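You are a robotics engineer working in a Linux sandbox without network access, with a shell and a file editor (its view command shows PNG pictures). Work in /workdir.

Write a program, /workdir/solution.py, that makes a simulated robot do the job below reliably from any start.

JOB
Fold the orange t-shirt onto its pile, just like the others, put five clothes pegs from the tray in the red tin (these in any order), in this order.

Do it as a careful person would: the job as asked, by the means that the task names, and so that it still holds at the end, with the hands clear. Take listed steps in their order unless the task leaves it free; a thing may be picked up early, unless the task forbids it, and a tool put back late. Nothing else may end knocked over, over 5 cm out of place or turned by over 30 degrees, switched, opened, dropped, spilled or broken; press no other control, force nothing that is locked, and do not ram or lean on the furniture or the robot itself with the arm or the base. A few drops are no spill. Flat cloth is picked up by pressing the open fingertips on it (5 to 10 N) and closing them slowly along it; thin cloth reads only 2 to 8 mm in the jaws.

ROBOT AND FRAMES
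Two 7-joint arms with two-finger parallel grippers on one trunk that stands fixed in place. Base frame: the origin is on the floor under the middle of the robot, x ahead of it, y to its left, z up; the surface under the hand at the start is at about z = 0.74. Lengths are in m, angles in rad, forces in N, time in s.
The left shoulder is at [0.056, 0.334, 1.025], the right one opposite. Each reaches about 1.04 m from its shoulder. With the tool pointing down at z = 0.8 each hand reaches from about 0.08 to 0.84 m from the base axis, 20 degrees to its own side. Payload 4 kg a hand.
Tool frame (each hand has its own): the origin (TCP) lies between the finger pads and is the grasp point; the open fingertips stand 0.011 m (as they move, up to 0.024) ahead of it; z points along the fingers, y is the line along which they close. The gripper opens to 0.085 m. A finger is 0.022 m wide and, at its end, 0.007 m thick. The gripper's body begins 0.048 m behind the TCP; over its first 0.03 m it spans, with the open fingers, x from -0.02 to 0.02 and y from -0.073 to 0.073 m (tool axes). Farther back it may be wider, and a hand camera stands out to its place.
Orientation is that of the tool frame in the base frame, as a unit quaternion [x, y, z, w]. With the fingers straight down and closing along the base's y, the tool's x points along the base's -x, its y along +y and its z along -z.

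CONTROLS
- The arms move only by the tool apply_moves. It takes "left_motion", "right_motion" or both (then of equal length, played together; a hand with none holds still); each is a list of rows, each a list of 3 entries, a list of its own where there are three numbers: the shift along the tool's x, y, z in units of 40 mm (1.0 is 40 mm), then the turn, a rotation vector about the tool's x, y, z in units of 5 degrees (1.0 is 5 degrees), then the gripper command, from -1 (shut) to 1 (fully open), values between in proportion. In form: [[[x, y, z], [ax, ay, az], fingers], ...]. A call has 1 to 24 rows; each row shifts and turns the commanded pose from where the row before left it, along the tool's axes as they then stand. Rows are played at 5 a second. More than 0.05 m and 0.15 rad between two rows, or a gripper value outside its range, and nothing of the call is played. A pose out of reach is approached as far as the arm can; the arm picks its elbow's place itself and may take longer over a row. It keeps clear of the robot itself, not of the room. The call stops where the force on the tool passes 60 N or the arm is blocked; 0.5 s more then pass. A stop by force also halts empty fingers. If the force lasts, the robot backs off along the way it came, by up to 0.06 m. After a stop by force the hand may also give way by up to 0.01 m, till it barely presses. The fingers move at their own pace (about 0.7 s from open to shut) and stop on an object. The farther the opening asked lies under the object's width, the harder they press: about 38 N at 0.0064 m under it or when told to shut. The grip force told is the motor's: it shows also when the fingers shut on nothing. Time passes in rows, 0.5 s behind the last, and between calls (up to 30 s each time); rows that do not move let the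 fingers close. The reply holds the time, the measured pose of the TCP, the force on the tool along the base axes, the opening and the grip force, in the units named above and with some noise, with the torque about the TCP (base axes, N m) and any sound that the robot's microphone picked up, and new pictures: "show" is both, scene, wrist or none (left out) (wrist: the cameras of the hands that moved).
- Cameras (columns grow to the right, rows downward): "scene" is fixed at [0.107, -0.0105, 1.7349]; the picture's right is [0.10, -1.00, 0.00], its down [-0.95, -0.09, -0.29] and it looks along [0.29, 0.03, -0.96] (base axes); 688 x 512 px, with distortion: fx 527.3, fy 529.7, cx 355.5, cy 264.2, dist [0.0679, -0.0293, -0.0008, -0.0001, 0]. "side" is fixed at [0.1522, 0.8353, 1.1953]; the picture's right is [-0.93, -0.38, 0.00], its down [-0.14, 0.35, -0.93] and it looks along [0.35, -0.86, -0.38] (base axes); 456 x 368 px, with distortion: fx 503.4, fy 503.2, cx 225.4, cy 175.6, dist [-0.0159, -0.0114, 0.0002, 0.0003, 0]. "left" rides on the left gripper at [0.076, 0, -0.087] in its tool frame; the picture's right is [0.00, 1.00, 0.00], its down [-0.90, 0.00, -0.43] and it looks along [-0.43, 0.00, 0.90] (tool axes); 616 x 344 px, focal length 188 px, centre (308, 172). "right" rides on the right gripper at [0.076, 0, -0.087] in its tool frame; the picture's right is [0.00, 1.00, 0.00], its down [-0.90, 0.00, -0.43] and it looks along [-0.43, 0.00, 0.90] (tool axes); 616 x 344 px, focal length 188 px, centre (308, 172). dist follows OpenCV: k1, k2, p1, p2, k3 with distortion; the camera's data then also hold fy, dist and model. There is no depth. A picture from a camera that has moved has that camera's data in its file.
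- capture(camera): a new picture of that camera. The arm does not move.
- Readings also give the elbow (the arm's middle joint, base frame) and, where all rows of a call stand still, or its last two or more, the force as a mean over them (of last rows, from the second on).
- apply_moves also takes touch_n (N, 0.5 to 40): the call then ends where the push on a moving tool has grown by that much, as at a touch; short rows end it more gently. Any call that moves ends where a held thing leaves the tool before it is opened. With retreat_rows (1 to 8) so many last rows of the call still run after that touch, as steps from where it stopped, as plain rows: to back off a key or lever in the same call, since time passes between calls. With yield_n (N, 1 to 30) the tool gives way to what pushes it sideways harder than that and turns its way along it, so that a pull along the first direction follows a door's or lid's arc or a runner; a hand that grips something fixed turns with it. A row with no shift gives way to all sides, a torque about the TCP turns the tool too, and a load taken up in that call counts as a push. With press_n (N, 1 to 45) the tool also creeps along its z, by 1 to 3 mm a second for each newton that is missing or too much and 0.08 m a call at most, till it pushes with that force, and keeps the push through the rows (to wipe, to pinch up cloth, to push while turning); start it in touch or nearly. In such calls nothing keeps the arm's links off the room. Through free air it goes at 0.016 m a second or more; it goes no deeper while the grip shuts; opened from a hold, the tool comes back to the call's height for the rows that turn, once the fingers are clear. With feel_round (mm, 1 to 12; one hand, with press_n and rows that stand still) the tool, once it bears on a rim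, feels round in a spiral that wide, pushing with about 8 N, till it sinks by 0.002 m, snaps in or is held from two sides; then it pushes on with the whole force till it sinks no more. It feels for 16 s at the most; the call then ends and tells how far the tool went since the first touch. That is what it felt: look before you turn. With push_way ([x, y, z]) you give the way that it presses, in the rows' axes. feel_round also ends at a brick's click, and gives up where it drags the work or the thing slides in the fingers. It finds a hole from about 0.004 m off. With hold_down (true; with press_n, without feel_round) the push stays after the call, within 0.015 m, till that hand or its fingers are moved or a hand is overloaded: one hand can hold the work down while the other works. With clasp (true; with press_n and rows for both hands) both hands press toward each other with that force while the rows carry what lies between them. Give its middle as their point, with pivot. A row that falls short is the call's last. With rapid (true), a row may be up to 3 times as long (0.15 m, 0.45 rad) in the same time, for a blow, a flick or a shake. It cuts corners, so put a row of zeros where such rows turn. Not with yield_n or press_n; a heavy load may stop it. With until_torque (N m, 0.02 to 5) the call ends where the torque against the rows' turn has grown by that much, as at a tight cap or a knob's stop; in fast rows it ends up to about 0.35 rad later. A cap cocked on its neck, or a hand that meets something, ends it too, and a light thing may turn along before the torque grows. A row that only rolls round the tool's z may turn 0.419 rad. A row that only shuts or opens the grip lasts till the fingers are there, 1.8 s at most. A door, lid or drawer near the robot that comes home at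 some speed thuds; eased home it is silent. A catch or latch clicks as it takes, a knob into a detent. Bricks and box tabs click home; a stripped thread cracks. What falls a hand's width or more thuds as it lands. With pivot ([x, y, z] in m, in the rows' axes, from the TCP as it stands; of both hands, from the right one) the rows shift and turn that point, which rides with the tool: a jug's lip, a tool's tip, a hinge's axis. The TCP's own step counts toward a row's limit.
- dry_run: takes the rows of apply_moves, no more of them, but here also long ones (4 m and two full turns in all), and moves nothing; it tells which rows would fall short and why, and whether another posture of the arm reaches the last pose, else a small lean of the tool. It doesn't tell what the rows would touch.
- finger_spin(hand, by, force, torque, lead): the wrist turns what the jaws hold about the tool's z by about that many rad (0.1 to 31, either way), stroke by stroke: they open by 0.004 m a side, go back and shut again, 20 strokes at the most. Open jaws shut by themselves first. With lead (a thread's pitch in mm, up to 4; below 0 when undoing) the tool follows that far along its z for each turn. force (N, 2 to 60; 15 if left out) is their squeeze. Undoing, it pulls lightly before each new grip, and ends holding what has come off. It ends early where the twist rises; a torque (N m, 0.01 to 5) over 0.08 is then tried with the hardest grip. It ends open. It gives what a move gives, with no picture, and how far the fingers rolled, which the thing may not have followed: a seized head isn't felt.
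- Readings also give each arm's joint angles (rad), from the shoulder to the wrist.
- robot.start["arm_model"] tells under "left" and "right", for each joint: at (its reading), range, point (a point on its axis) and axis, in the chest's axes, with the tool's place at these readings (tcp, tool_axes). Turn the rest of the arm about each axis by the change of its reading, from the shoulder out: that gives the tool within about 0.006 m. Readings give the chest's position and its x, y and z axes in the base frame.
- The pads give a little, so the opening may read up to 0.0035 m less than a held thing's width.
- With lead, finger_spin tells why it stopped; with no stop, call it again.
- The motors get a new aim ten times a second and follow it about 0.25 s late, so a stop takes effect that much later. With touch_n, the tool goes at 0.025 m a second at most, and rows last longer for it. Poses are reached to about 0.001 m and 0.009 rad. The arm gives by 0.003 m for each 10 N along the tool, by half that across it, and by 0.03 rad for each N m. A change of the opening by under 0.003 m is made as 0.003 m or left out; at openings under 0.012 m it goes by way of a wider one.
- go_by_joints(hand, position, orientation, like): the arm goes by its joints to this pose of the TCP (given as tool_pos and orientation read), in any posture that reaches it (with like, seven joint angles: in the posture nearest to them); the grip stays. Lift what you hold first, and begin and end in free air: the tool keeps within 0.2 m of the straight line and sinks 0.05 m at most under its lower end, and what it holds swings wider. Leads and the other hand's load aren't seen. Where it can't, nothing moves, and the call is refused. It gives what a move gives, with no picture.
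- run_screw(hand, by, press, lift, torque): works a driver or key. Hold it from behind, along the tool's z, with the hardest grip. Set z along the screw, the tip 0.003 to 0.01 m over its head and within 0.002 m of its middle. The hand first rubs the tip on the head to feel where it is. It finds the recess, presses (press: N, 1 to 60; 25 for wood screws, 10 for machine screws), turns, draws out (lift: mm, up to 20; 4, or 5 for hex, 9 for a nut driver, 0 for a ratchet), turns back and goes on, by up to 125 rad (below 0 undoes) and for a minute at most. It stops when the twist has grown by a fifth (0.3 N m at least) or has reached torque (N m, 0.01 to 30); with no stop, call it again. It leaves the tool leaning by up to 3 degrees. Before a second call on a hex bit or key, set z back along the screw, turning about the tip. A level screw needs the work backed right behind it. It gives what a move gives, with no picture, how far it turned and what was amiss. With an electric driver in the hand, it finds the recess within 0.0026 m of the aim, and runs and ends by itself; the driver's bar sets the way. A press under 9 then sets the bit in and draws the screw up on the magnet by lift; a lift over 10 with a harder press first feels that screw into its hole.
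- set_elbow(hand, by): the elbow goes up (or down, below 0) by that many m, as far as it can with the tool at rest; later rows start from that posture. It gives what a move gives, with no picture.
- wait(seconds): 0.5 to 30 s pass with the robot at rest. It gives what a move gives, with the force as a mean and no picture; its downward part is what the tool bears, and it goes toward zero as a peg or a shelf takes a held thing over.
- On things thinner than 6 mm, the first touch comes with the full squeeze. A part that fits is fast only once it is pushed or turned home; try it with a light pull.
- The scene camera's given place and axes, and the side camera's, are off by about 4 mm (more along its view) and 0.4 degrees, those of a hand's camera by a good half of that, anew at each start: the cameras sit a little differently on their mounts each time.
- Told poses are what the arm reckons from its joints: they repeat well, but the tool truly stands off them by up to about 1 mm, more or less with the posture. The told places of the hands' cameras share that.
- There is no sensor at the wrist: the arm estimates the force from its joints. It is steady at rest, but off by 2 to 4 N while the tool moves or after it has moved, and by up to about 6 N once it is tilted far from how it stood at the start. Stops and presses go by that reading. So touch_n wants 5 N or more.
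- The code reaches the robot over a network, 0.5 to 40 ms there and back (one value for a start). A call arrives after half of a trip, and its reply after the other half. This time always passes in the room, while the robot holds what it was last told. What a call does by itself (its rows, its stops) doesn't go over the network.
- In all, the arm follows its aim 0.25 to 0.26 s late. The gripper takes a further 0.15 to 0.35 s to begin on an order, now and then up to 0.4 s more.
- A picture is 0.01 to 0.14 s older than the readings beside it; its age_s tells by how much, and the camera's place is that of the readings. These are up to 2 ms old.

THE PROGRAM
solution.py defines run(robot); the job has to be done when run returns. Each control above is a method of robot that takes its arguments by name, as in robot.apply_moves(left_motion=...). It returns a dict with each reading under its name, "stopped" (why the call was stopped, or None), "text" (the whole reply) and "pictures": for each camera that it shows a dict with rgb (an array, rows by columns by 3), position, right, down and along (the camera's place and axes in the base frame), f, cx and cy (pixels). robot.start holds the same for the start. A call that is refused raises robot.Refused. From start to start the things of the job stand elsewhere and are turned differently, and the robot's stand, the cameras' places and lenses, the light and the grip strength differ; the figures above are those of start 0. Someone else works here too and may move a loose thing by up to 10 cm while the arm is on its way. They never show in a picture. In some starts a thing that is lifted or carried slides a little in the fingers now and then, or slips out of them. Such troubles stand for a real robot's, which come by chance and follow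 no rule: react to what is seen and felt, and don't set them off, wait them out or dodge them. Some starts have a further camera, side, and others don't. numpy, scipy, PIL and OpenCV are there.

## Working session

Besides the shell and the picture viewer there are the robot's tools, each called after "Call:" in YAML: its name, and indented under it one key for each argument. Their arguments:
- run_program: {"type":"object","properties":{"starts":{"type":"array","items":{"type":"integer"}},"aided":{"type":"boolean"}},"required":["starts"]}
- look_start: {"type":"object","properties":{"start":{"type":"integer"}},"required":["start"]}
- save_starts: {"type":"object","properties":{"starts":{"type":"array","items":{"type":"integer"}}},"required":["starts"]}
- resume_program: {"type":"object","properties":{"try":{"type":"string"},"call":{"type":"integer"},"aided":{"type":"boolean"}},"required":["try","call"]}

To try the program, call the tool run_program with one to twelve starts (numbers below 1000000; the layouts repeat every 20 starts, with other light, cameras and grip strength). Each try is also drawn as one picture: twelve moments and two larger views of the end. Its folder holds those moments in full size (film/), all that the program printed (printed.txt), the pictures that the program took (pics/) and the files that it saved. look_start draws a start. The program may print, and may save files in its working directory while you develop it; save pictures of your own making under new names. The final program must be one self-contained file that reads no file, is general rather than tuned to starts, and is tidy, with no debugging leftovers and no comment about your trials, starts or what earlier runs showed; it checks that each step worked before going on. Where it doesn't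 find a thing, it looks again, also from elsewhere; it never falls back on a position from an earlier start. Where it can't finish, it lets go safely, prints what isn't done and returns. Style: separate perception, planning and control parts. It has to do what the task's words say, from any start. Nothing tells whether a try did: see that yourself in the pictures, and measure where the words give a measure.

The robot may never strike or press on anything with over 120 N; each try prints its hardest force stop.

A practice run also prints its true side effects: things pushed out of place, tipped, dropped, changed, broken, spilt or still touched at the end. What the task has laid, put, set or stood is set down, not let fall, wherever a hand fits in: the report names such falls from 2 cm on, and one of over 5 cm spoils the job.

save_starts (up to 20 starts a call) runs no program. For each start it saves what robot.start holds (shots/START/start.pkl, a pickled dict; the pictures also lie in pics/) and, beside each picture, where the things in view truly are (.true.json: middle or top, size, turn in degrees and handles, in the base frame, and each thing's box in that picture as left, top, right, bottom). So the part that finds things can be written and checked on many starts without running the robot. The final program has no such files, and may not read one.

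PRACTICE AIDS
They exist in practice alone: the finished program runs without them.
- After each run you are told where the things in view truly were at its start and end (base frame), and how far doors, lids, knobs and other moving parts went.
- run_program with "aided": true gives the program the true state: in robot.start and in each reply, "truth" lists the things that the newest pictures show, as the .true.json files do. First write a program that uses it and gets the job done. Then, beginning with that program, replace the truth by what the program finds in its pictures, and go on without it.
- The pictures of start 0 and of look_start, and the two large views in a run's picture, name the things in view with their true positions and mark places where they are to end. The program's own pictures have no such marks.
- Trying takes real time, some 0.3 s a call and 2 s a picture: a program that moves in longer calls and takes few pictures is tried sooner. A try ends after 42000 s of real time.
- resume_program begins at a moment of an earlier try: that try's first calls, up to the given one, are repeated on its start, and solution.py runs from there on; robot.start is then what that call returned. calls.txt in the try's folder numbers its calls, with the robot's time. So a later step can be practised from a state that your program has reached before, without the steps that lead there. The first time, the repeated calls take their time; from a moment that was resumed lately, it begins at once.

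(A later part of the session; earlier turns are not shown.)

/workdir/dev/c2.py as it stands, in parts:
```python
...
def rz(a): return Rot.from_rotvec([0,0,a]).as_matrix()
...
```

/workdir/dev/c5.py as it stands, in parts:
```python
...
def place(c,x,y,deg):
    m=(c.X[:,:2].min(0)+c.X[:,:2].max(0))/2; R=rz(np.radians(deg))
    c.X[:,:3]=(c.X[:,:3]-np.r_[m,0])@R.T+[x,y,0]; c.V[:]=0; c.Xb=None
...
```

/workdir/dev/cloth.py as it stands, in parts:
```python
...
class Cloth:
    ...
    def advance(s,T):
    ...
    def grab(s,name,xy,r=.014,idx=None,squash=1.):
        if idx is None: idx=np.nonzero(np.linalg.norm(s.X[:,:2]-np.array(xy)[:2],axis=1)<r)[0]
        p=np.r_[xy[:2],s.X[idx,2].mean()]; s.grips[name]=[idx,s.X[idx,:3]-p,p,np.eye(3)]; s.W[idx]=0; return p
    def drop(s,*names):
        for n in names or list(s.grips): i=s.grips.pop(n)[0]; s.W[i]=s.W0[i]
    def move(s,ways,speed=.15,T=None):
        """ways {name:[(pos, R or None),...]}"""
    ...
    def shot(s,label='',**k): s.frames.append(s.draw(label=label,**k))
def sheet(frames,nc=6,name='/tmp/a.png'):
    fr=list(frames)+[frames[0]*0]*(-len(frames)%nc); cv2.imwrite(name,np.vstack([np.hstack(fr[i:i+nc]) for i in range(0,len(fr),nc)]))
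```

View /tmp/a.jpg

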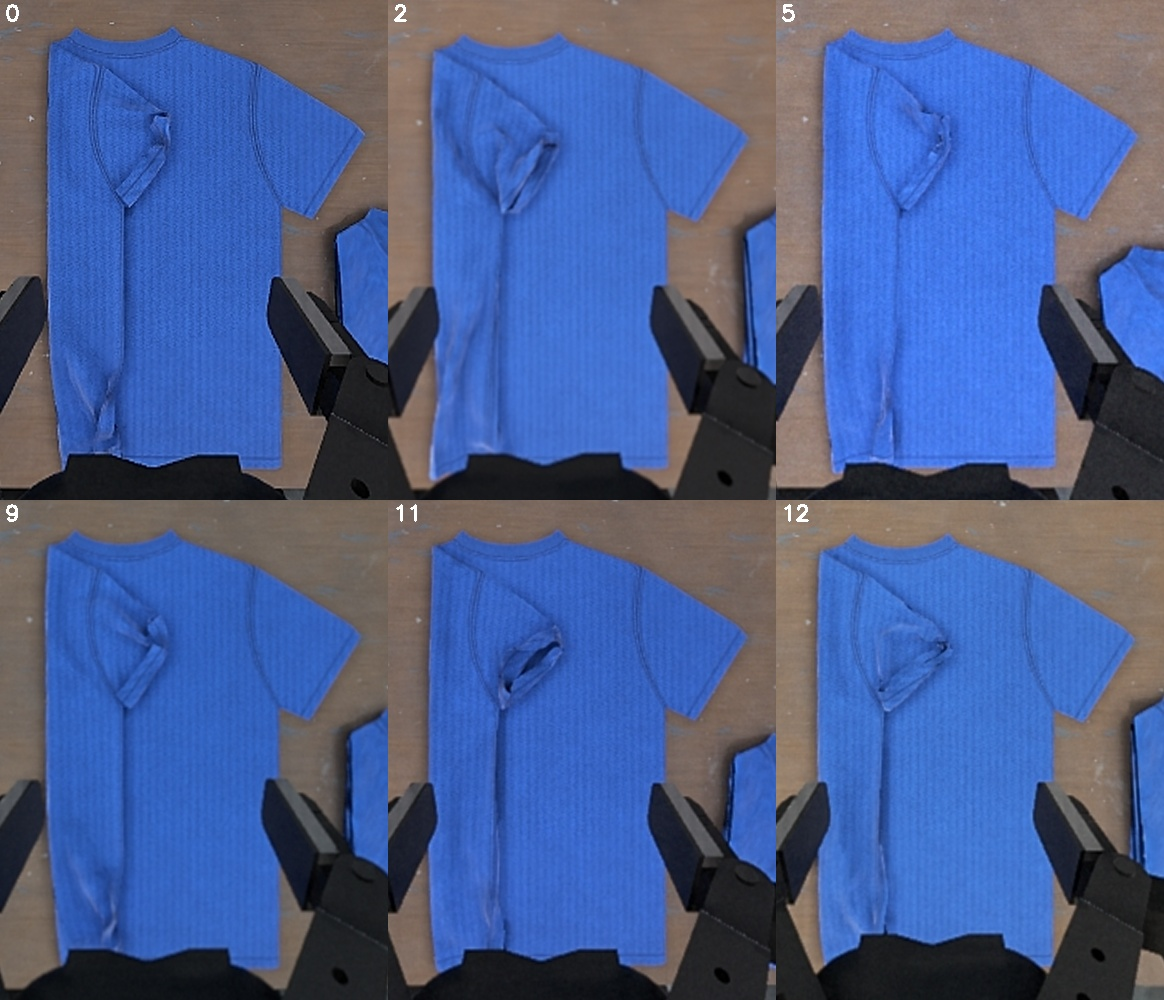

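```bash
cd /workdir && cat dev/cloth.py dev/c2.py dev/c5.py
```

```text
import numpy as np, cv2, copy, sys
sys.path.insert(0,'/workdir/dev')
from jit import jit
from scipy.spatial import Delaunay
from scipy.spatial.transform import Rotation as Rot
@jit
def broad(X:'V',X0:'V',T:'I',n:'i',m:'i',head:'I',nxt:'I',cen:'V',rad:'F',cell:'f',reach:'f',P:'I',cap:'i',skip:'f'):
    for i in range(32768): head[i]=-1
    for t in range(m):
        c=(X[T[3*t]]+X[T[3*t+1]]+X[T[3*t+2]])/3.; cen[t]=c; g=c/cell
        h=(floor(g.x)&63)*512+(floor(g.y)&63)*8+(floor(g.z)&7); nxt[t]=head[h]; head[h]=t
    k=0
    for i in range(n):
        p=X[i]; g=p/cell; a=floor(g.x); b=floor(g.y); e=floor(g.z)
        for ia in range(a-1,a+2):
            for ib in range(b-1,b+2):
                for ie in range(e-1,e+2):
                    t=head[(ia&63)*512+(ib&63)*8+(ie&7)]
                    while t>=0:
                        d=p-cen[t]; r=rad[t]+reach
                        if dot(d,d)<r*r and k<cap:
                            d0=X0[i]-(X0[T[3*t]]+X0[T[3*t+1]]+X0[T[3*t+2]])/3.
                            if dot(d0,d0)>skip*skip:
                                nn=cross(X[T[3*t+1]]-X[T[3*t]],X[T[3*t+2]]-X[T[3*t]]); q=dot(nn,d)
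                                if q*q<reach*reach*dot(nn,nn):
                                    P[2*k]=i; P[2*k+1]=t; k+=1
                        t=nxt[t]
    return k
@jit
def narrow(X:'V',T:'I',P:'I',n:'i',reach:'f',CI:'I',CB:'F',CN:'V',cap:'i',side:'F',cen:'V',rad:'F',m:'i',nrm:'V'):
    for t in range(m):
        a=X[T[3*t]]; b=X[T[3*t+1]]; c=X[T[3*t+2]]; cen[t]=(a+b+c)/3.
        nn=cross(b-a,c-a); nrm[t]=nn/sqrt(dot(nn,nn)+1e-30)
    k=0
    for j in range(n):
        i=P[2*j]; t=P[2*j+1]; p=X[i]; d=p-cen[t]; nn=nrm[t]; q=dot(d,nn)
        if abs(q)>reach or dot(d,d)-q*q>(rad[t]+.002)*(rad[t]+.002):
            side[j]=0.
            continue
        a=X[T[3*t]]; e1=X[T[3*t+1]]-a; e2=X[T[3*t+2]]-a; d=p-a
        a11=dot(e1,e1); a12=dot(e1,e2); a22=dot(e2,e2); b1=dot(d,e1); b2=dot(d,e2); det=1./(a11*a22-a12*a12+1e-30)
        u=(a22*b1-a12*b2)*det; v=(a11*b2-a12*b1)*det; w=1.-u-v
        if min(u,min(v,w))<-.12 or k>=cap:
            side[j]=0.
            continue
        sg=side[j]
        if abs(sg)<.5 or q*sg<-.001:
            sg=1.
            if q<0.: sg=-1.
        side[j]=sg
        u=max(u,0.); v=max(v,0.); w=max(w,0.); z=1./(u+v+w)
        CI[4*k]=i; CI[4*k+1]=T[3*t]; CI[4*k+2]=T[3*t+1]; CI[4*k+3]=T[3*t+2]
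        CB[3*k]=w*z; CB[3*k+1]=u*z; CB[3*k+2]=v*z; CN[k]=nn*sg; k+=1
    return k
@jit
def steps(X:'V',Xp:'V',Vv:'V',A:'V',W:'F',n:'i',E:'I',L:'F',ne:'i',H:'I',K:'F',nh:'i',CI:'I',CB:'F',CN:'V',nc:'i',
          ns:'i',dt:'f',al:'f',alc:'f',th:'f',mu:'f',muc:'f',damp:'f',visc:'f',box:'V',mup:'f',edge:'f',Lp:'V'):
    for i in range(n): A[i]=vec(0,0,0)
    for h in range(nh):
        a=H[4*h]; b=H[4*h+1]; c=H[4*h+2]; d=H[4*h+3]; ka=K[4*h]; kb=K[4*h+1]; kc=K[4*h+2]; kd=K[4*h+3]
        s=X[a]*ka+X[b]*kb+X[c]*kc+X[d]*kd+(Vv[a]*ka+Vv[b]*kb+Vv[c]*kc+Vv[d]*kd)*visc
        A[a]-=s*ka; A[b]-=s*kb; A[c]-=s*kc; A[d]-=s*kd
    for it in range(ns):
        for i in range(n):
            v=Vv[i]
            if W[i]>0.: v=v*(1.-damp*dt)+(A[i]*W[i]+vec(0,0,-9.81))*dt
            Xp[i]=X[i]; X[i]+=v*dt
        for e in range(ne):
            a=E[2*e]; b=E[2*e+1]; p=X[a]-X[b]; l=sqrt(dot(p,p)+1e-20); g=l-L[e]; wa=W[a]; wb=W[b]
            q=al+(alc-al)*min(1.,max(0.,-g*1e9))
            p=p*((g+.5*dot(p-Xp[a]+Xp[b],p)/l)/(l*(1.5*(wa+wb)+q))); X[a]-=p*wa; X[b]+=p*wb
        for k in range(nc):
            i=CI[4*k]; a=CI[4*k+1]; b=CI[4*k+2]; c=CI[4*k+3]; ka=CB[3*k]; kb=CB[3*k+1]; kc=CB[3*k+2]; nn=CN[k]
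            p=X[i]-X[a]*ka-X[b]*kb-X[c]*kc; g=th-dot(p,nn)
            if g>0.:
                dv=dot(p-Xp[i]+Xp[a]*ka+Xp[b]*kb+Xp[c]*kc,nn)
                g=max(0.,min(g*.5,min(g*.05,.00002)-dv*.7))
                ws=max(W[i]+W[a]*ka*ka+W[b]*kb*kb+W[c]*kc*kc,14000.)
                p=p-Xp[i]+Xp[a]*ka+Xp[b]*kb+Xp[c]*kc; p=p-nn*dot(p,nn); l=sqrt(dot(p,p)+1e-30)
                p=(nn*g-p*min(1.,muc*g/l))/ws
                X[i]+=p*W[i]; X[a]-=p*(W[a]*ka); X[b]-=p*(W[b]*kb); X[c]-=p*(W[c]*kc)
        for i in range(n):
            x=X[i]
            if W[i]>0.:
                for o in range(2):
                    p=x-box[5*o]; lx=dot(p,box[5*o+1])*vec(1,0,0)+dot(p,box[5*o+2])*vec(0,1,0)+p*vec(0,0,1)
                    p=lx-max(min(lx,box[5*o+3]),-box[5*o+3]); l=dot(p,p); r=box[5*o+4].x
                    if l<r*r:
                        l=sqrt(l+1e-30); nn=(p.x*box[5*o+1]+p.y*box[5*o+2]+p*vec(0,0,1))/l; g=min(r-l,.0003)
                        p=x-Xp[i]; p=p-nn*dot(p,nn); l=sqrt(dot(p,p)+1e-30)
                        x=x+nn*g-p*min(1.,box[5*o+4].y*g/l)
                X[i]=x
            Vv[i]=(x-Xp[i])/dt
    return 0
HALF=[(0,0),(0,.249),(.413,.249),(.395,.295),(.53,.377),(.642,.21),(.685,.09),(.70,.077),(.685,.045),(.68,0)]
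OUT=np.array(HALF+[(u,-v) for u,v in HALF[-2:0:-1]])
def v4(a): return np.ascontiguousarray(np.c_[a,np.zeros(len(a))])
class Cloth:
    def __init__(s,xh=.233,yc=-.1,h=.015,D=2e-5,mu=.6,muc=.5,rho=.35,k=200,kc=40,th=.0035,damp=1.5,pile=(.446,-.543,3),mup=None):
        s.__dict__.update(locals()); del s.__dict__['s']
        B=np.vstack([np.linspace(a,b,max(1,int(round(np.linalg.norm(b-a)/h))),endpoint=False) for a,b in zip(OUT,np.roll(OUT,-1,0))])
        poly=OUT.astype('f4'); inside=lambda p:cv2.pointPolygonTest(poly,(float(p[0]),float(p[1])),True)
        G=[((i+.5*(j%2))*h,j*h*.866) for j in range(-50,51) for i in range(90)]
        U=np.vstack([B,[p for p in G if inside(p)>.55*h]]); T=Delaunay(U).simplices
        cr=lambda a,b:a[...,0]*b[...,1]-a[...,1]*b[...,0]
        ar=cr(U[T[:,1]]-U[T[:,0]],U[T[:,2]]-U[T[:,0]])/2; ok=np.array([inside(U[t].mean(0))>1e-4 for t in T])&(abs(ar)>1e-7); T=T[ok]; ar=abs(ar[ok])
        s.U=U; s.T=np.ascontiguousarray(T,'i8'); s.nb=len(B); n=len(U)
        m=np.zeros(n); np.add.at(m,T.ravel(),np.repeat(ar,3)/3*rho); m=np.maximum(m,.6*np.median(m)); s.W0=1/m; s.W=s.W0.copy()
        ed={}
        for t in T:
            for i in range(3): ed.setdefault(tuple(sorted((t[i],t[(i+1)%3]))),[]).append(t[(i+2)%3])
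        E=np.array(list(ed)); E=E[np.random.RandomState(0).permutation(len(E))]; s.E=np.ascontiguousarray(E,'i8'); s.L=np.linalg.norm(U[E[:,0]]-U[E[:,1]],axis=1)
        H=[];K=[]; cot=lambda a,b:a@b/abs(cr(a,b))
        for (a,b),o in ed.items():
            if len(o)<2: continue
            c,d=o; e0=U[b]-U[a]; c01,c02,c03,c04=cot(e0,U[c]-U[a]),cot(e0,U[d]-U[a]),cot(-e0,U[c]-U[b]),cot(-e0,U[d]-U[b])
            A=(abs(cr(e0,U[c]-U[a]))+abs(cr(e0,U[d]-U[a])))/2
            kk=np.array([c03+c04,c01+c02,-c01-c03,-c02-c04])*np.sqrt(1/A); kk*=min(1,4/h/np.linalg.norm(kk))
            H.append((a,b,c,d)); K.append(kk*np.sqrt(D))
        s.H=np.array(H,'i8'); s.K=np.array(K)
        s.X0=v4(np.c_[U,np.zeros(n)]); s.X=v4(np.c_[U[:,0]+xh,U[:,1]+yc,np.full(n,.742)]); s.V=s.X*0
        s.rad=np.linalg.norm(U[T]-U[T].mean(1)[:,None],axis=2).max(1)
        s.set_pile(pile,mup); s.grips={}; s.t=0; s.Xb=None; s.np=0; s.P=np.zeros(0,'i8'); s.side=np.zeros(0); s.frames=[]
    def set_pile(s,pile,mup=None):
        s.pile=pile; a=np.radians(pile[2])
        s.box=v4(np.array([[s.xh+1.,0,.6],[1,0,0],[0,1,0],[1.015,2,.12],[.022,s.mu,0],
            [pile[0],pile[1],.7],[np.cos(a),np.sin(a),0],[-np.sin(a),np.cos(a),0],[.165,.125,.064],[.017,mup or s.mu,0]]))
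    def copy(s): c=copy.deepcopy(s); c.frames=[]; return c
    _b={}
    def advance(s,T):
        b=Cloth._b; n=len(s.X); m=len(s.T); cap=200000
        if b.get('n')!=n: b.update(n=n,head=np.zeros(32768,'i8'),nxt=np.zeros(m,'i8'),cen=np.zeros((m,4)),nrm=np.zeros((m,4)),P=np.zeros(2*cap,'i8'),CI=np.zeros(4*cap,'i8'),CB=np.zeros(3*cap),CN=np.zeros((cap,4)),Xp=s.X*0,A=s.X*0)
        dt=.0005; ns=3; mar=.006
        for _ in range(int(round(T/dt/ns))):
            if s.Xb is None or np.abs(s.X-s.Xb).max()>mar*.6:
                k=broad(s.X,s.X0,s.T,n,m,b['head'],b['nxt'],b['cen'],s.rad,s.h*.8+s.th+mar,s.th+mar,b['P'],cap,1.2*s.h)
                P=b['P'][:2*k].copy(); side=np.zeros(k); live=s.side!=0
                if live.any() and k:
                    _,i,j=np.intersect1d((s.P[::2]*m+s.P[1::2])[live],P[::2]*m+P[1::2],return_indices=True); side[j]=s.side[live][i]
                s.P,s.side,s.np,s.Xb=P,side,k,s.X.copy()
            nc=narrow(s.X,s.T,s.P,s.np,s.th+.001,b['CI'],b['CB'],b['CN'],cap,s.side,b['cen'],s.rad,m,b['nrm'])
            steps(s.X,b['Xp'],s.V,b['A'],s.W,n,s.E,s.L,len(s.E),s.H,s.K,len(s.H),b['CI'],b['CB'],b['CN'],nc,ns,dt,1/s.k/dt**2,1/s.kc/dt**2,s.th,s.mu,s.muc,s.damp,.0015,s.box,0.,0.,s.X)
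        s.t+=T
    def at(s,u,v): return s.X[np.argmin(np.linalg.norm(s.U-[u,v],axis=1)),:3].copy()
    def grab(s,name,xy,r=.014,idx=None,squash=1.):
        if idx is None: idx=np.nonzero(np.linalg.norm(s.X[:,:2]-np.array(xy)[:2],axis=1)<r)[0]
        p=np.r_[xy[:2],s.X[idx,2].mean()]; s.grips[name]=[idx,s.X[idx,:3]-p,p,np.eye(3)]; s.W[idx]=0; return p
    def drop(s,*names):
        for n in names or list(s.grips): i=s.grips.pop(n)[0]; s.W[i]=s.W0[i]
    def move(s,ways,speed=.15,T=None):
        """ways {name:[(pos, R or None),...]}"""
        for i in range(len(next(iter(ways.values())))):
            seg={}
            for h,w in ways.items():
                p,R=(w[i] if isinstance(w[i],tuple) else (w[i],None)); g=s.grips[h]
                seg[h]=(g[2],np.array(p,float),g[3],Rot.from_matrix((g[3] if R is None else R)@g[3].T).as_rotvec())
            t=T or max(max(np.linalg.norm(b-a)/speed,np.linalg.norm(r)/(5*speed)) for a,b,_,r in seg.values()); n=max(1,int(round(t/.03)))
            for k in range(1,n+1):
                for h,(a,b,R,r) in seg.items():
                    g=s.grips[h]; g[2]=a+(b-a)*k/n; g[3]=Rot.from_rotvec(r*k/n).as_matrix()@R
                    s.V[g[0],:3]=(g[2]+g[1]@g[3].T-s.X[g[0],:3])/.03
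                s.advance(.03)
        for g in s.grips.values(): s.V[g[0]]=0
    def draw(s,az=0,el=90,size=300,span=.9,ctr=None,label=''):
        X=s.X[:,:3]; ctr=(X.min(0)+X.max(0))/2 if ctr is None else np.array(ctr); a,e=np.radians([az,el])
        f=np.array([np.cos(a)*np.cos(e),np.sin(a)*np.cos(e),-np.sin(e)]); r=np.array([np.sin(a),-np.cos(a),0]); d=np.cross(f,r)
        pr=lambda P:np.round((np.stack([(P-ctr)@r,(P-ctr)@d],-1)/span+.5)*size*16).astype('i4')
        im=np.full((size,size,3),(120,90,70),'u1'); c,ax,ay=s.box[5,:3],s.box[6,:3],s.box[7,:3]
        cs=pr(np.array([c+ax*i*.18+ay*j*.14+[0,0,.08] for i,j in((1,1),(1,-1),(-1,-1),(-1,1))])); cv2.fillConvexPoly(im,cs,(90,150,90),16,4)
        Tr=X[s.T]; N=np.cross(Tr[:,1]-Tr[:,0],Tr[:,2]-Tr[:,0]); N/=np.linalg.norm(N,axis=1)[:,None]+1e-12; back=N@f<0
        li=-f+.8*r*.7-.5*d; li/=np.linalg.norm(li); sh=.3+.7*np.clip(np.where(back,1,-1)*(N@li),0,1)
        Uc=s.U[s.T].mean(1); col=np.where(back[:,None],[120,220,250],[50,130,255]).astype(float)
        col[(s.T<s.nb).sum(1)>=2]*=.7; col[np.hypot(Uc[:,0]-.72,Uc[:,1])<.095]*=[1,.5,.9]
        P=pr(Tr)
        for t in np.argsort(-(Tr.mean(1)@f)): cv2.fillConvexPoly(im,P[t],(col[t]*sh[t]*1.15).clip(0,255).tolist(),8,4)
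        if el>80: cv2.polylines(im,[cs],True,(0,255,0),1,16,4)
        for g in s.grips.values(): cv2.circle(im,tuple(pr(g[2]).tolist()),48,(0,0,0),-1,16,4)
        cv2.putText(im,label,(3,12),0,.4,(255,255,255)); return im
    def shot(s,label='',**k): s.frames.append(s.draw(label=label,**k))
def sheet(frames,nc=6,name='/tmp/a.png'):
    fr=list(frames)+[frames[0]*0]*(-len(frames)%nc); cv2.imwrite(name,np.vstack([np.hstack(fr[i:i+nc]) for i in range(0,len(fr),nc)]))
from cloth import *
import time,pickle
def rx(a): return Rot.from_rotvec([a,0,0]).as_matrix()
def ry(a): return Rot.from_rotvec([0,a,0]).as_matrix()
def rz(a): return Rot.from_rotvec([0,0,a]).as_matrix()
def side(c,sg,hw=.135,hk=.75,endz=.02,n=8,turn=1.5,speed=.15):
    ways={}
    for h,(u,v) in (('n',(.015,.235)),('f',(.52,.355))):
        p=c.grab(h,np.array([c.xh+u,c.yc+sg*v])); r=v-hw; w=[]
        for k in range(1,n+1):
            a=np.pi*k/n
            w.append(([p[0],c.yc+sg*(hw+r*np.cos(a)),.742+hk*r*np.sin(a)+endz*k/n],rx(sg*turn*k/n)))
        ways[h]=w
    c.move({h:w[:n//2] for h,w in ways.items()},speed); c.shot(az=30,el=30)
    c.move({h:w[n//2:] for h,w in ways.items()},speed); c.drop(); c.advance(.4); c.shot()
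def half(c,hk=.75,n=8,turn=1.5,v=.115,u=.645,uf=.35,endz=.03):
    ways={}
    for h,sg in (('l',1),('r',-1)):
        p=c.grab(h,np.array([c.xh+u,c.yc+sg*v])); r=u-uf; w=[]
        for k in range(1,n+1):
            a=np.pi*k/n
            w.append(([c.xh+uf+r*np.cos(a),p[1],.745+hk*r*np.sin(a)+endz*k/n],ry(-turn*k/n)))
        ways[h]=w
    c.move({h:w[:n//2] for h,w in ways.items()}); c.shot(az=50,el=30)
    c.move({h:w[n//2:] for h,w in ways.items()}); c.drop(); c.advance(.4); c.shot(span=.6)
if __name__=='__main__':
  fr=[]
  for D,hk in ((5e-6,.8),(2e-5,.8),(1e-5,.5)):
    c=Cloth(D=D,xh=.233,yc=-.2,pile=(.473,-.662,3)); t=time.time()
    side(c,1,hk=hk); side(c,-1,hk=hk); pickle.dump(c.copy(),open(f'strip_{D}.pkl','wb')); half(c,hk=hk); pickle.dump(c.copy(),open(f'packet_{D}.pkl','wb'))
    print(c.t,time.time()-t,np.ptp(c.X,axis=0)); fr+=c.frames
  sheet(fr)
from c2 import *
from multiprocessing import Pool
def mk(D):
    c=Cloth(D=D,xh=.233,yc=-.2,pile=(.473,-.662,0),th=.004)
    side(c,1,hk=.6); side(c,-1,hk=.6); pickle.dump(c.copy(),open(f'strip_{D}.pkl','wb')); half(c,hk=.85); pickle.dump(c.copy(),open(f'packet_{D}.pkl','wb'))
    return c.frames[-3:]
def place(c,x,y,deg):
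    m=(c.X[:,:2].min(0)+c.X[:,:2].max(0))/2; R=rz(np.radians(deg))
    c.X[:,:3]=(c.X[:,:3]-np.r_[m,0])@R.T+[x,y,0]; c.V[:]=0; c.Xb=None
def job(a):
    D,mode=a
    c=pickle.load(open(f'packet_{D}.pkl','rb')); px,py,_=c.pile
    if mode=='side':
        place(c,px,py+.36,180); p=c.grab('r',np.array([px,c.X[abs(c.X[:,0]-px)<.02,1].min()+.02]),r=.018)
        c.move({'r':[p+[0,-.02,.1],[px,py+.03,.85]]}); c.shot(az=130,el=30,span=.6); c.move({'r':[[px,py-.115,.80]]})
    elif mode=='F':
        place(c,px+.17,py+.40,-90); p=c.grab('r',np.array([px+.17,c.X[:,1].min()+.02]),r=.018)
        c.move({'r':[p+[0.,-.02,.12],([px+.22,py-.05,.88],rz(-.4)),([px+.1,py-.07,.88],rz(-1.2))]}); c.shot(az=130,el=30,span=.6); c.move({'r':[([px-.05,py-.03,.86],rz(-1.57)),[px-.155,py,.80]]})
    elif mode=='corner':
        place(c,px+.25,py+.36,180); p=c.grab('r',c.X[:,:2].min(0)+.025,r=.018); q=np.array([px-.15,py-.11,.8])
        c.move({'r':[p+[-.01,-.01,.08],(p+q)/2+[0,0,.08]]}); c.shot(az=130,el=30,span=.6); c.move({'r':[q]})
    c.drop(); c.advance(.5); c.shot(span=.6,label=str(a)); c.shot(az=130,el=25,span=.6)
    return c.frames
if __name__=='__main__':
  with Pool(2) as p:
    A=p.map(mk,[2e-5,7e-6]); B=p.map(job,[(D,m) for m in('side','F','corner') for D in(2e-5,7e-6)])
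    sheet(sum(A+B,[]))
```

```bash
cd /workdir && cat dev/fake.py && python3 - <<'E'
import pickle,numpy as np
s=pickle.load(open('shots/0/start.pkl','rb'))
print(np.round(s['arm_model']['right']['range'],2))
import json,glob
for f in sorted(glob.glob('runs/005_start0/pics/*.json'))[:3]: print(f)
print(open('runs/006_start0/calls.txt').read()[:1500])
E
for s in 0 1 2 3 4 5 6 7 8 9 10 11 12 13 14 15 16 17 18 19; do python3 - <<E
import json,glob
o={}
for f in glob.glob('shots/$s/**/*.true.json',recursive=True):
    d=json.load(open(f))
    d=d if isinstance(d,list) else d.get('things',d)
    for t in d:
        if 'folded' in t['name']: o[round(t['middle'][2],2)]=(t['middle'],t.get('turn',t.get('yaw_deg')))
print($s,o)
E
done
```

```text
"""Kinematic stand-in for the robot: catches slips in the code and rows that are too long."""
import pickle, json, glob, sys, numpy as np, importlib.util
from scipy.spatial.transform import Rotation as Rot
class Fake:
    class Refused(Exception): pass
    def __init__(s,n):
        s.start=pickle.load(open(f'/workdir/shots/{n}/start.pkl','rb')); s.st=dict(s.start); s.st['text']=''
        s.start['truth']=json.load(open(f'/workdir/shots/{n}/pics/000_scene.true.json'))['things']
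    def apply_moves(s,**k):
        n=0
        for h in('left','right'):
            rows=k.get(h+'_motion')
            if not rows: continue
            n=len(rows); assert n<=24; p=np.array(s.st[h+'_tool_pos']); R=Rot.from_quat(s.st[h+'_orientation']).as_matrix()
            for d,r,g in rows:
                assert np.linalg.norm(d)*.04<=.05 and np.radians(np.linalg.norm(r)*5)<=.15 and abs(g)<=1,(d,r,g)
                p=p+R@d*.04; R=R@Rot.from_rotvec(np.radians(5)*np.array(r)).as_matrix()
            if k.get('touch_n'): p[2]+=.012
            s.st.update({h+'_tool_pos':p.tolist(),h+'_orientation':Rot.from_matrix(R).as_quat().tolist(),h+'_width':max(.003,(g+1)*.0425)})
        s.st['t']+=.2*n+.5; return dict(s.st)
    def go_by_joints(s,hand,position,orientation,like=None):
        s.st.update({hand+'_tool_pos':position,hand+'_orientation':orientation}); return dict(s.st)
    def capture(s,camera): return dict(s.st)
    def wait(s,seconds): return dict(s.st)
if __name__=='__main__':
    import os; os.makedirs('/tmp/fk',exist_ok=True); os.chdir('/tmp/fk'); sys.path.insert(0,'/workdir'); import solution
    for n in sys.argv[1:]: solution.run(Fake(n))
[[-3.05  3.05]
 [-2.2   2.2 ]
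 [-3.05  3.05]
 [ 0.03  2.53]
 [-3.05  3.05]
 [-2.04  2.04]
 [-3.05  3.05]]
runs/005_start0/pics/000_left.json
runs/005_start0/pics/000_right.json
runs/005_start0/pics/000_scene.json
1 8.0 s go_by_joints
2 13.4 s go_by_joints
3 17.7 s apply_moves
4 19.0 s apply_moves
5 20.5 s apply_moves
6 23.2 s apply_moves
7 25.9 s apply_moves
8 26.0 s capture
9 26.0 s capture
10 28.5 s apply_moves
11 28.6 s capture
12 28.6 s capture
13 28.6 s capture
14 28.6 s capture
15 31.2 s apply_moves
16 31.2 s capture
17 31.2 s capture
18 31.2 s capture
19 31.3 s capture
20 33.4 s apply_moves
21 36.5 s apply_moves
22 36.5 s capture
23 36.5 s capture
24 36.5 s capture
25 36.6 s capture
26 38.1 s wait
27 39.6 s wait

0 {}
1 {}
2 {}
3 {}
4 {}
5 {}
6 {}
7 {}
8 {}
9 {}
10 {}
11 {}
12 {}
13 {}
14 {}
15 {}
16 {}
17 {}
18 {}
19 {}
```

```bash
cd /workdir/dev && cat > c6.py <<'E'
from c5 import *
def hitch(xF,yc,px,py,pyaw,L,R,S,end=.155):
    a=np.radians(pyaw); ax=np.array([np.cos(a),np.sin(a)]); left=np.array([-ax[1],ax[0]])
    e=np.array([px,py])+ax*(L-end); c2=e+ax*S+left*R; c1=np.array([max(c2[0],xF-L),yc-R])
    d=c2-c1; h=np.arctan2(d[1],d[0]); out=[]
    hd=lambda t:np.array([np.cos(t),np.sin(t)])
    for t in np.linspace(0,h,5): out.append((c1+R*hd(t+np.pi/2)+L*hd(t),t))
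    for t in np.linspace(h,a-np.pi,5): out.append((c2+R*hd(t+np.pi/2)+L*hd(t),t))
    out.append((e-ax*L,a-np.pi)); return out
def job(a):
    D,z,L,R,S=a
    c=pickle.load(open(f'packet_{D}.pkl','rb')); px,py,_=c.pile
    xF=c.X[abs(c.X[:,1]+.2)<.02,0].max()-.02; p=c.grab('r',np.array([xF,-.2]),r=.018)
    W=[(np.r_[q,z],rz(t)) for q,t in hitch(xF,-.2,px,py,0,L,R,S)]; W[-1][0][2]=.80
    c.move({'r':[p+[0,0,.03]]+W[:6]}); c.shot(span=.9,ctr=(.6,-.5,.8)); c.move({'r':W[6:-1]}); c.shot(span=.6,ctr=(px,py,.8)); c.shot(az=130,el=25,span=.6); c.move({'r':W[-1:]})
    c.drop(); c.advance(.5); c.shot(span=.6,ctr=(px,py,.8),label=str(a)); c.shot(az=130,el=25,span=.6)
    return c.frames
if __name__=='__main__':
  with Pool(2) as p:
    sheet(sum(p.map(job,eval(sys.argv[1])),[]),5)
E
time python3 c6.py "[(2e-5,.84,.22,.08,.1),(2e-5,.90,.2,.08,.1),(2e-5,.98,.15,.08,.1),(7e-6,.90,.2,.08,.1)]"
```

```text
real	0m30.184s
user	0m54.991s
sys	0m0.576s
```

View /tmp/a.png

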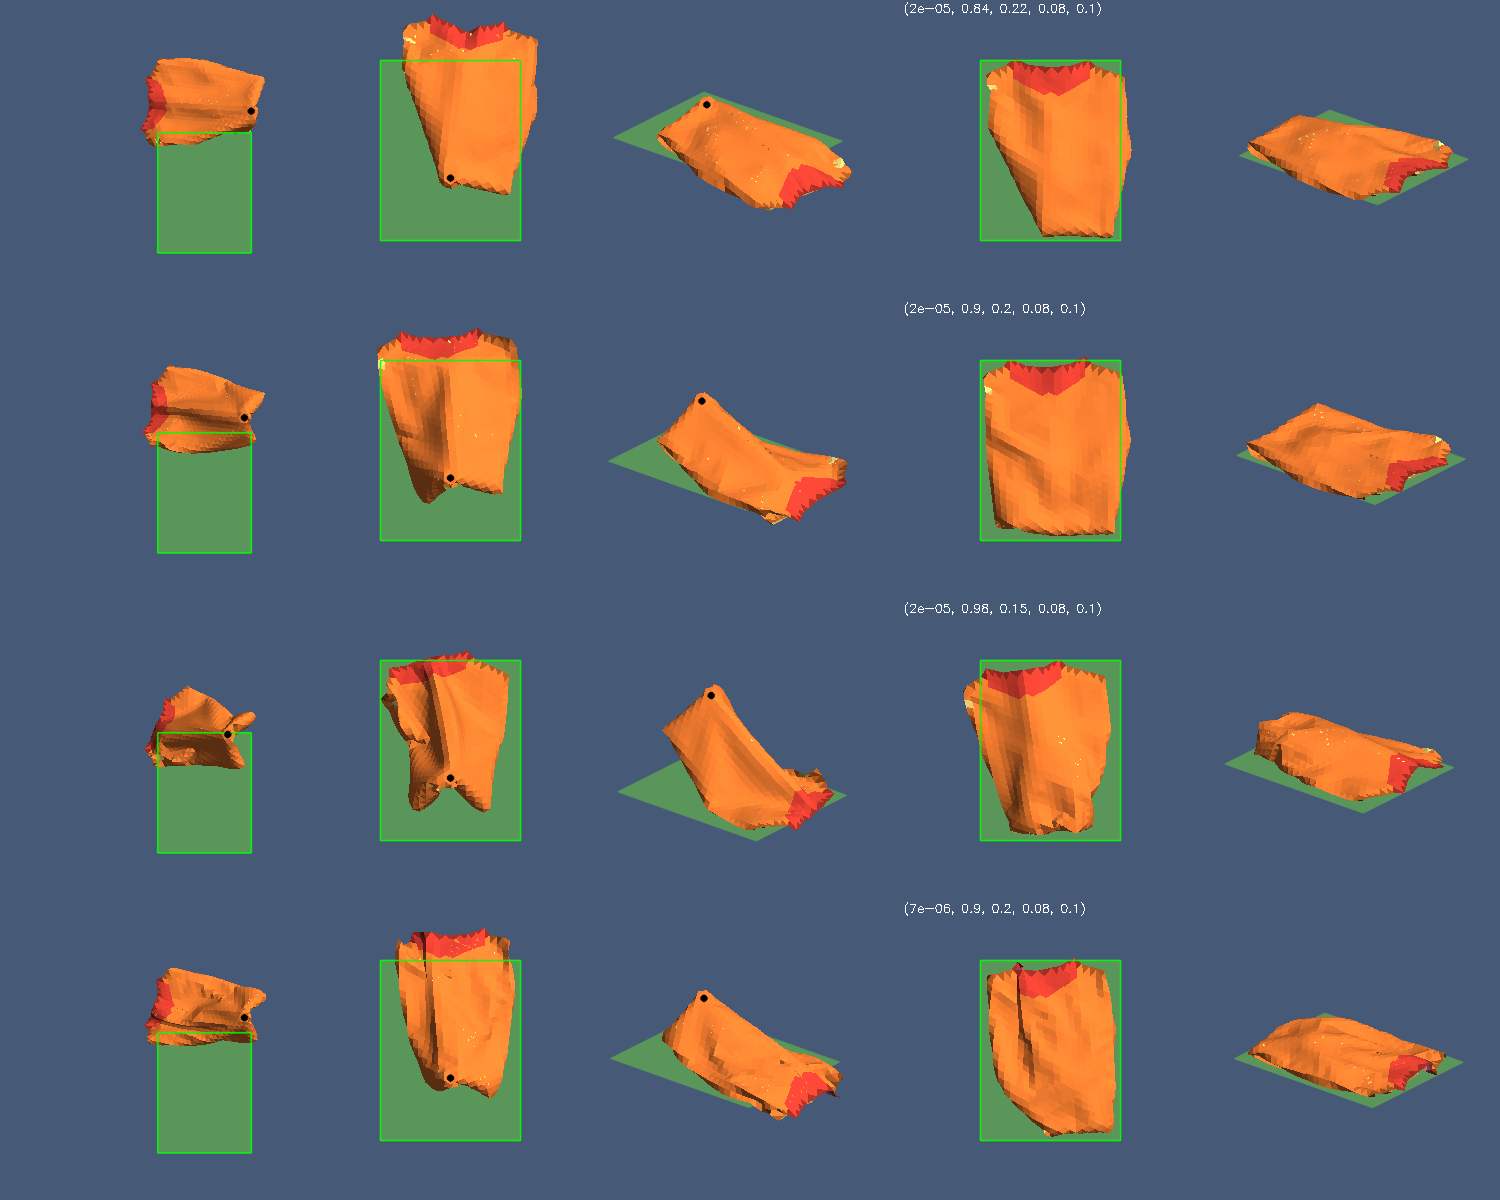

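```bash
cd /workdir/dev && cat > c7.py <<'E'
from c5 import *
hd=lambda t:np.array([np.cos(t),np.sin(t)])
def job(a):
    D,lift,turn,ang=a
    c=pickle.load(open(f'packet_{D}.pkl','rb')); px,py,_=c.pile
    P=np.array([px,py]); end=P+[-.155,-.115]; h1=np.radians(-ang); d=hd(h1)
    entry=end-d*.44
    if turn:
        s=c.X[:,:2]@hd(.7); q=c.X[np.argmax(s),:2]-hd(.7)*.025; p=c.grab('r',q,r=.018)
        ctr=c.X[:,:2].mean(0); L=np.linalg.norm(q-ctr)*1.25; h0=np.arctan2(*(q-ctr)[::-1]); ax0=q-L*hd(h0); ax1=entry-L*d
        W=[]
        m=np.arctan2(*(ax1-ax0)[::-1])
        for t in np.linspace(h0,m,3): W.append((np.r_[ax0+(L+.01)*hd(t),.755+lift],rz(t-h0)))
        for t in np.linspace(m,h1,7): W.append((np.r_[ax1+(L)*hd(t),.755+lift],rz(t-h0)))
        c.move({'r':W}); 
    else:
        place(c,0,0,180); s=c.X[:,:2]@hd(.7); q=c.X[np.argmin(s),:2]+hd(.7)*.025; c.X[:,:2]+=entry-d*.03-q; p=c.grab('r',entry-d*.03,r=.018)
    c.shot(span=.9,ctr=(.7,-.45,.8))
    c.move({'r':[np.r_[entry,.795+lift],np.r_[entry+d*.22,.795+lift]]}); c.shot(span=.6,ctr=(px+.1,py+.1,.8)); c.shot(az=40,el=25,span=.6); c.move({'r':[np.r_[end,.795]]})
    c.drop(); c.advance(.5); c.shot(span=.6,ctr=(px,py,.8),label=str(a)); c.shot(az=130,el=25,span=.6)
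    return c.frames
if __name__=='__main__':
  with Pool(2) as p:
    sheet(sum(p.map(job,eval(sys.argv[1])),[]),5)
E
time python3 c7.py "[(2e-5,0,0,142),(7e-6,0,0,142),(2e-5,0,1,142),(7e-6,0,1,142)]"
```

```text
real	0m25.024s
user	0m48.274s
sys	0m0.400s
```

View /tmp/a.png

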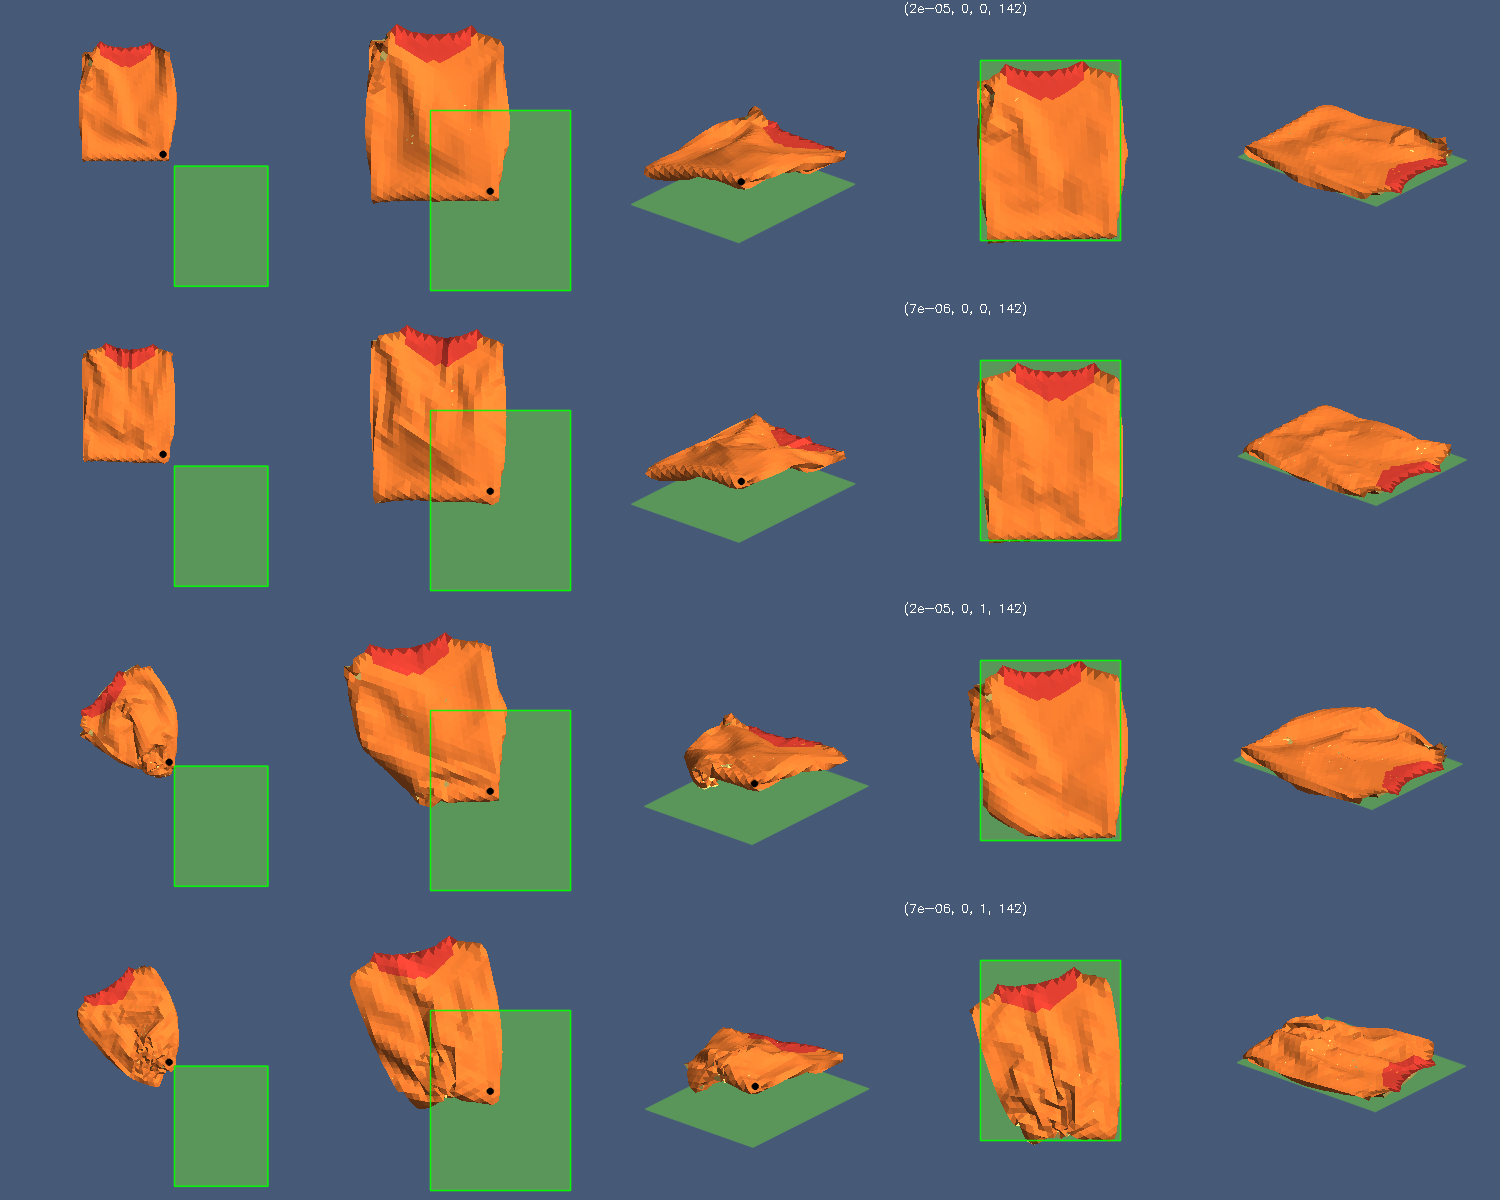

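```bash
cd /workdir/dev && cat > c8.py <<'E'
from c5 import *
hd=lambda t:np.array([np.cos(t),np.sin(t)])
def corner(c,deg,inset=.025):
    d=hd(np.radians(deg)); return c.X[np.argmax(c.X[:,:2]@d),:2]-d*inset
def arc(p0,end,L,h1=np.radians(-142),n=10):
    """axle on a circular arc that ends with heading h1; returns hitch points and headings"""
    a1=end-L*hd(h1); best=None
    for h0 in np.radians(np.arange(-150,-30,.5)):
        a0=p0-L*hd(h0); d=a1-a0; e=abs(np.arctan2(d[1],d[0])-(h0+h1)/2)
        if best is None or e<best[0]: best=(e,h0,a0,np.linalg.norm(d))
    _,h0,a0,ch=best; out=[]
    for f in np.linspace(0,1,n+1):
        t=h0+(h1-h0)*f; dh=h1-h0
        out.append((a0+ch*(np.sin(dh*f/2)/np.sin(dh/2))*hd((h0+t)/2)+L*hd(t),t))
    return out
def job(a):
    D,x0,y0,L,lift=a
    c=pickle.load(open(f'packet_{D}.pkl','rb')); px,py,_=c.pile
    end=np.array([px-.155,py-.115]); W=arc(np.array([px+x0,py+y0]),end,L); h0=W[0][1]
    place(c,0,0,180); q=corner(c,-140); c.X[:,:2]-=q; c.X[:,:3]=c.X[:,:3]@rz(h0+np.radians(142)).T; c.X[:,:2]+=W[0][0]
    p=c.grab('r',W[0][0],r=.018); c.shot(span=.9,ctr=(.6,-.45,.8),label='%.0f'%np.degrees(h0))
    W=[(np.r_[q,.795+lift*(k<8)],rz(t-h0)) for k,(q,t) in enumerate(W)]
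    c.move({'r':W[:6]}); c.shot(span=.6,ctr=(px+.1,py+.1,.8)); c.shot(az=90,el=25,span=.6); c.move({'r':W[6:]})
    c.drop(); c.advance(.5); c.shot(span=.6,ctr=(px,py,.8),label=str(a)); c.shot(az=130,el=25,span=.6)
    return c.frames
if __name__=='__main__':
  with Pool(2) as p:
    sheet(sum(p.map(job,eval(sys.argv[1])),[]),5)
E
time python3 c8.py "[(D,x,.25,.25,0) for x in (.14,.05) for D in (2e-5,7e-6)]"
```

```text
real	0m11.955s
user	0m22.462s
sys	0m0.451s
```

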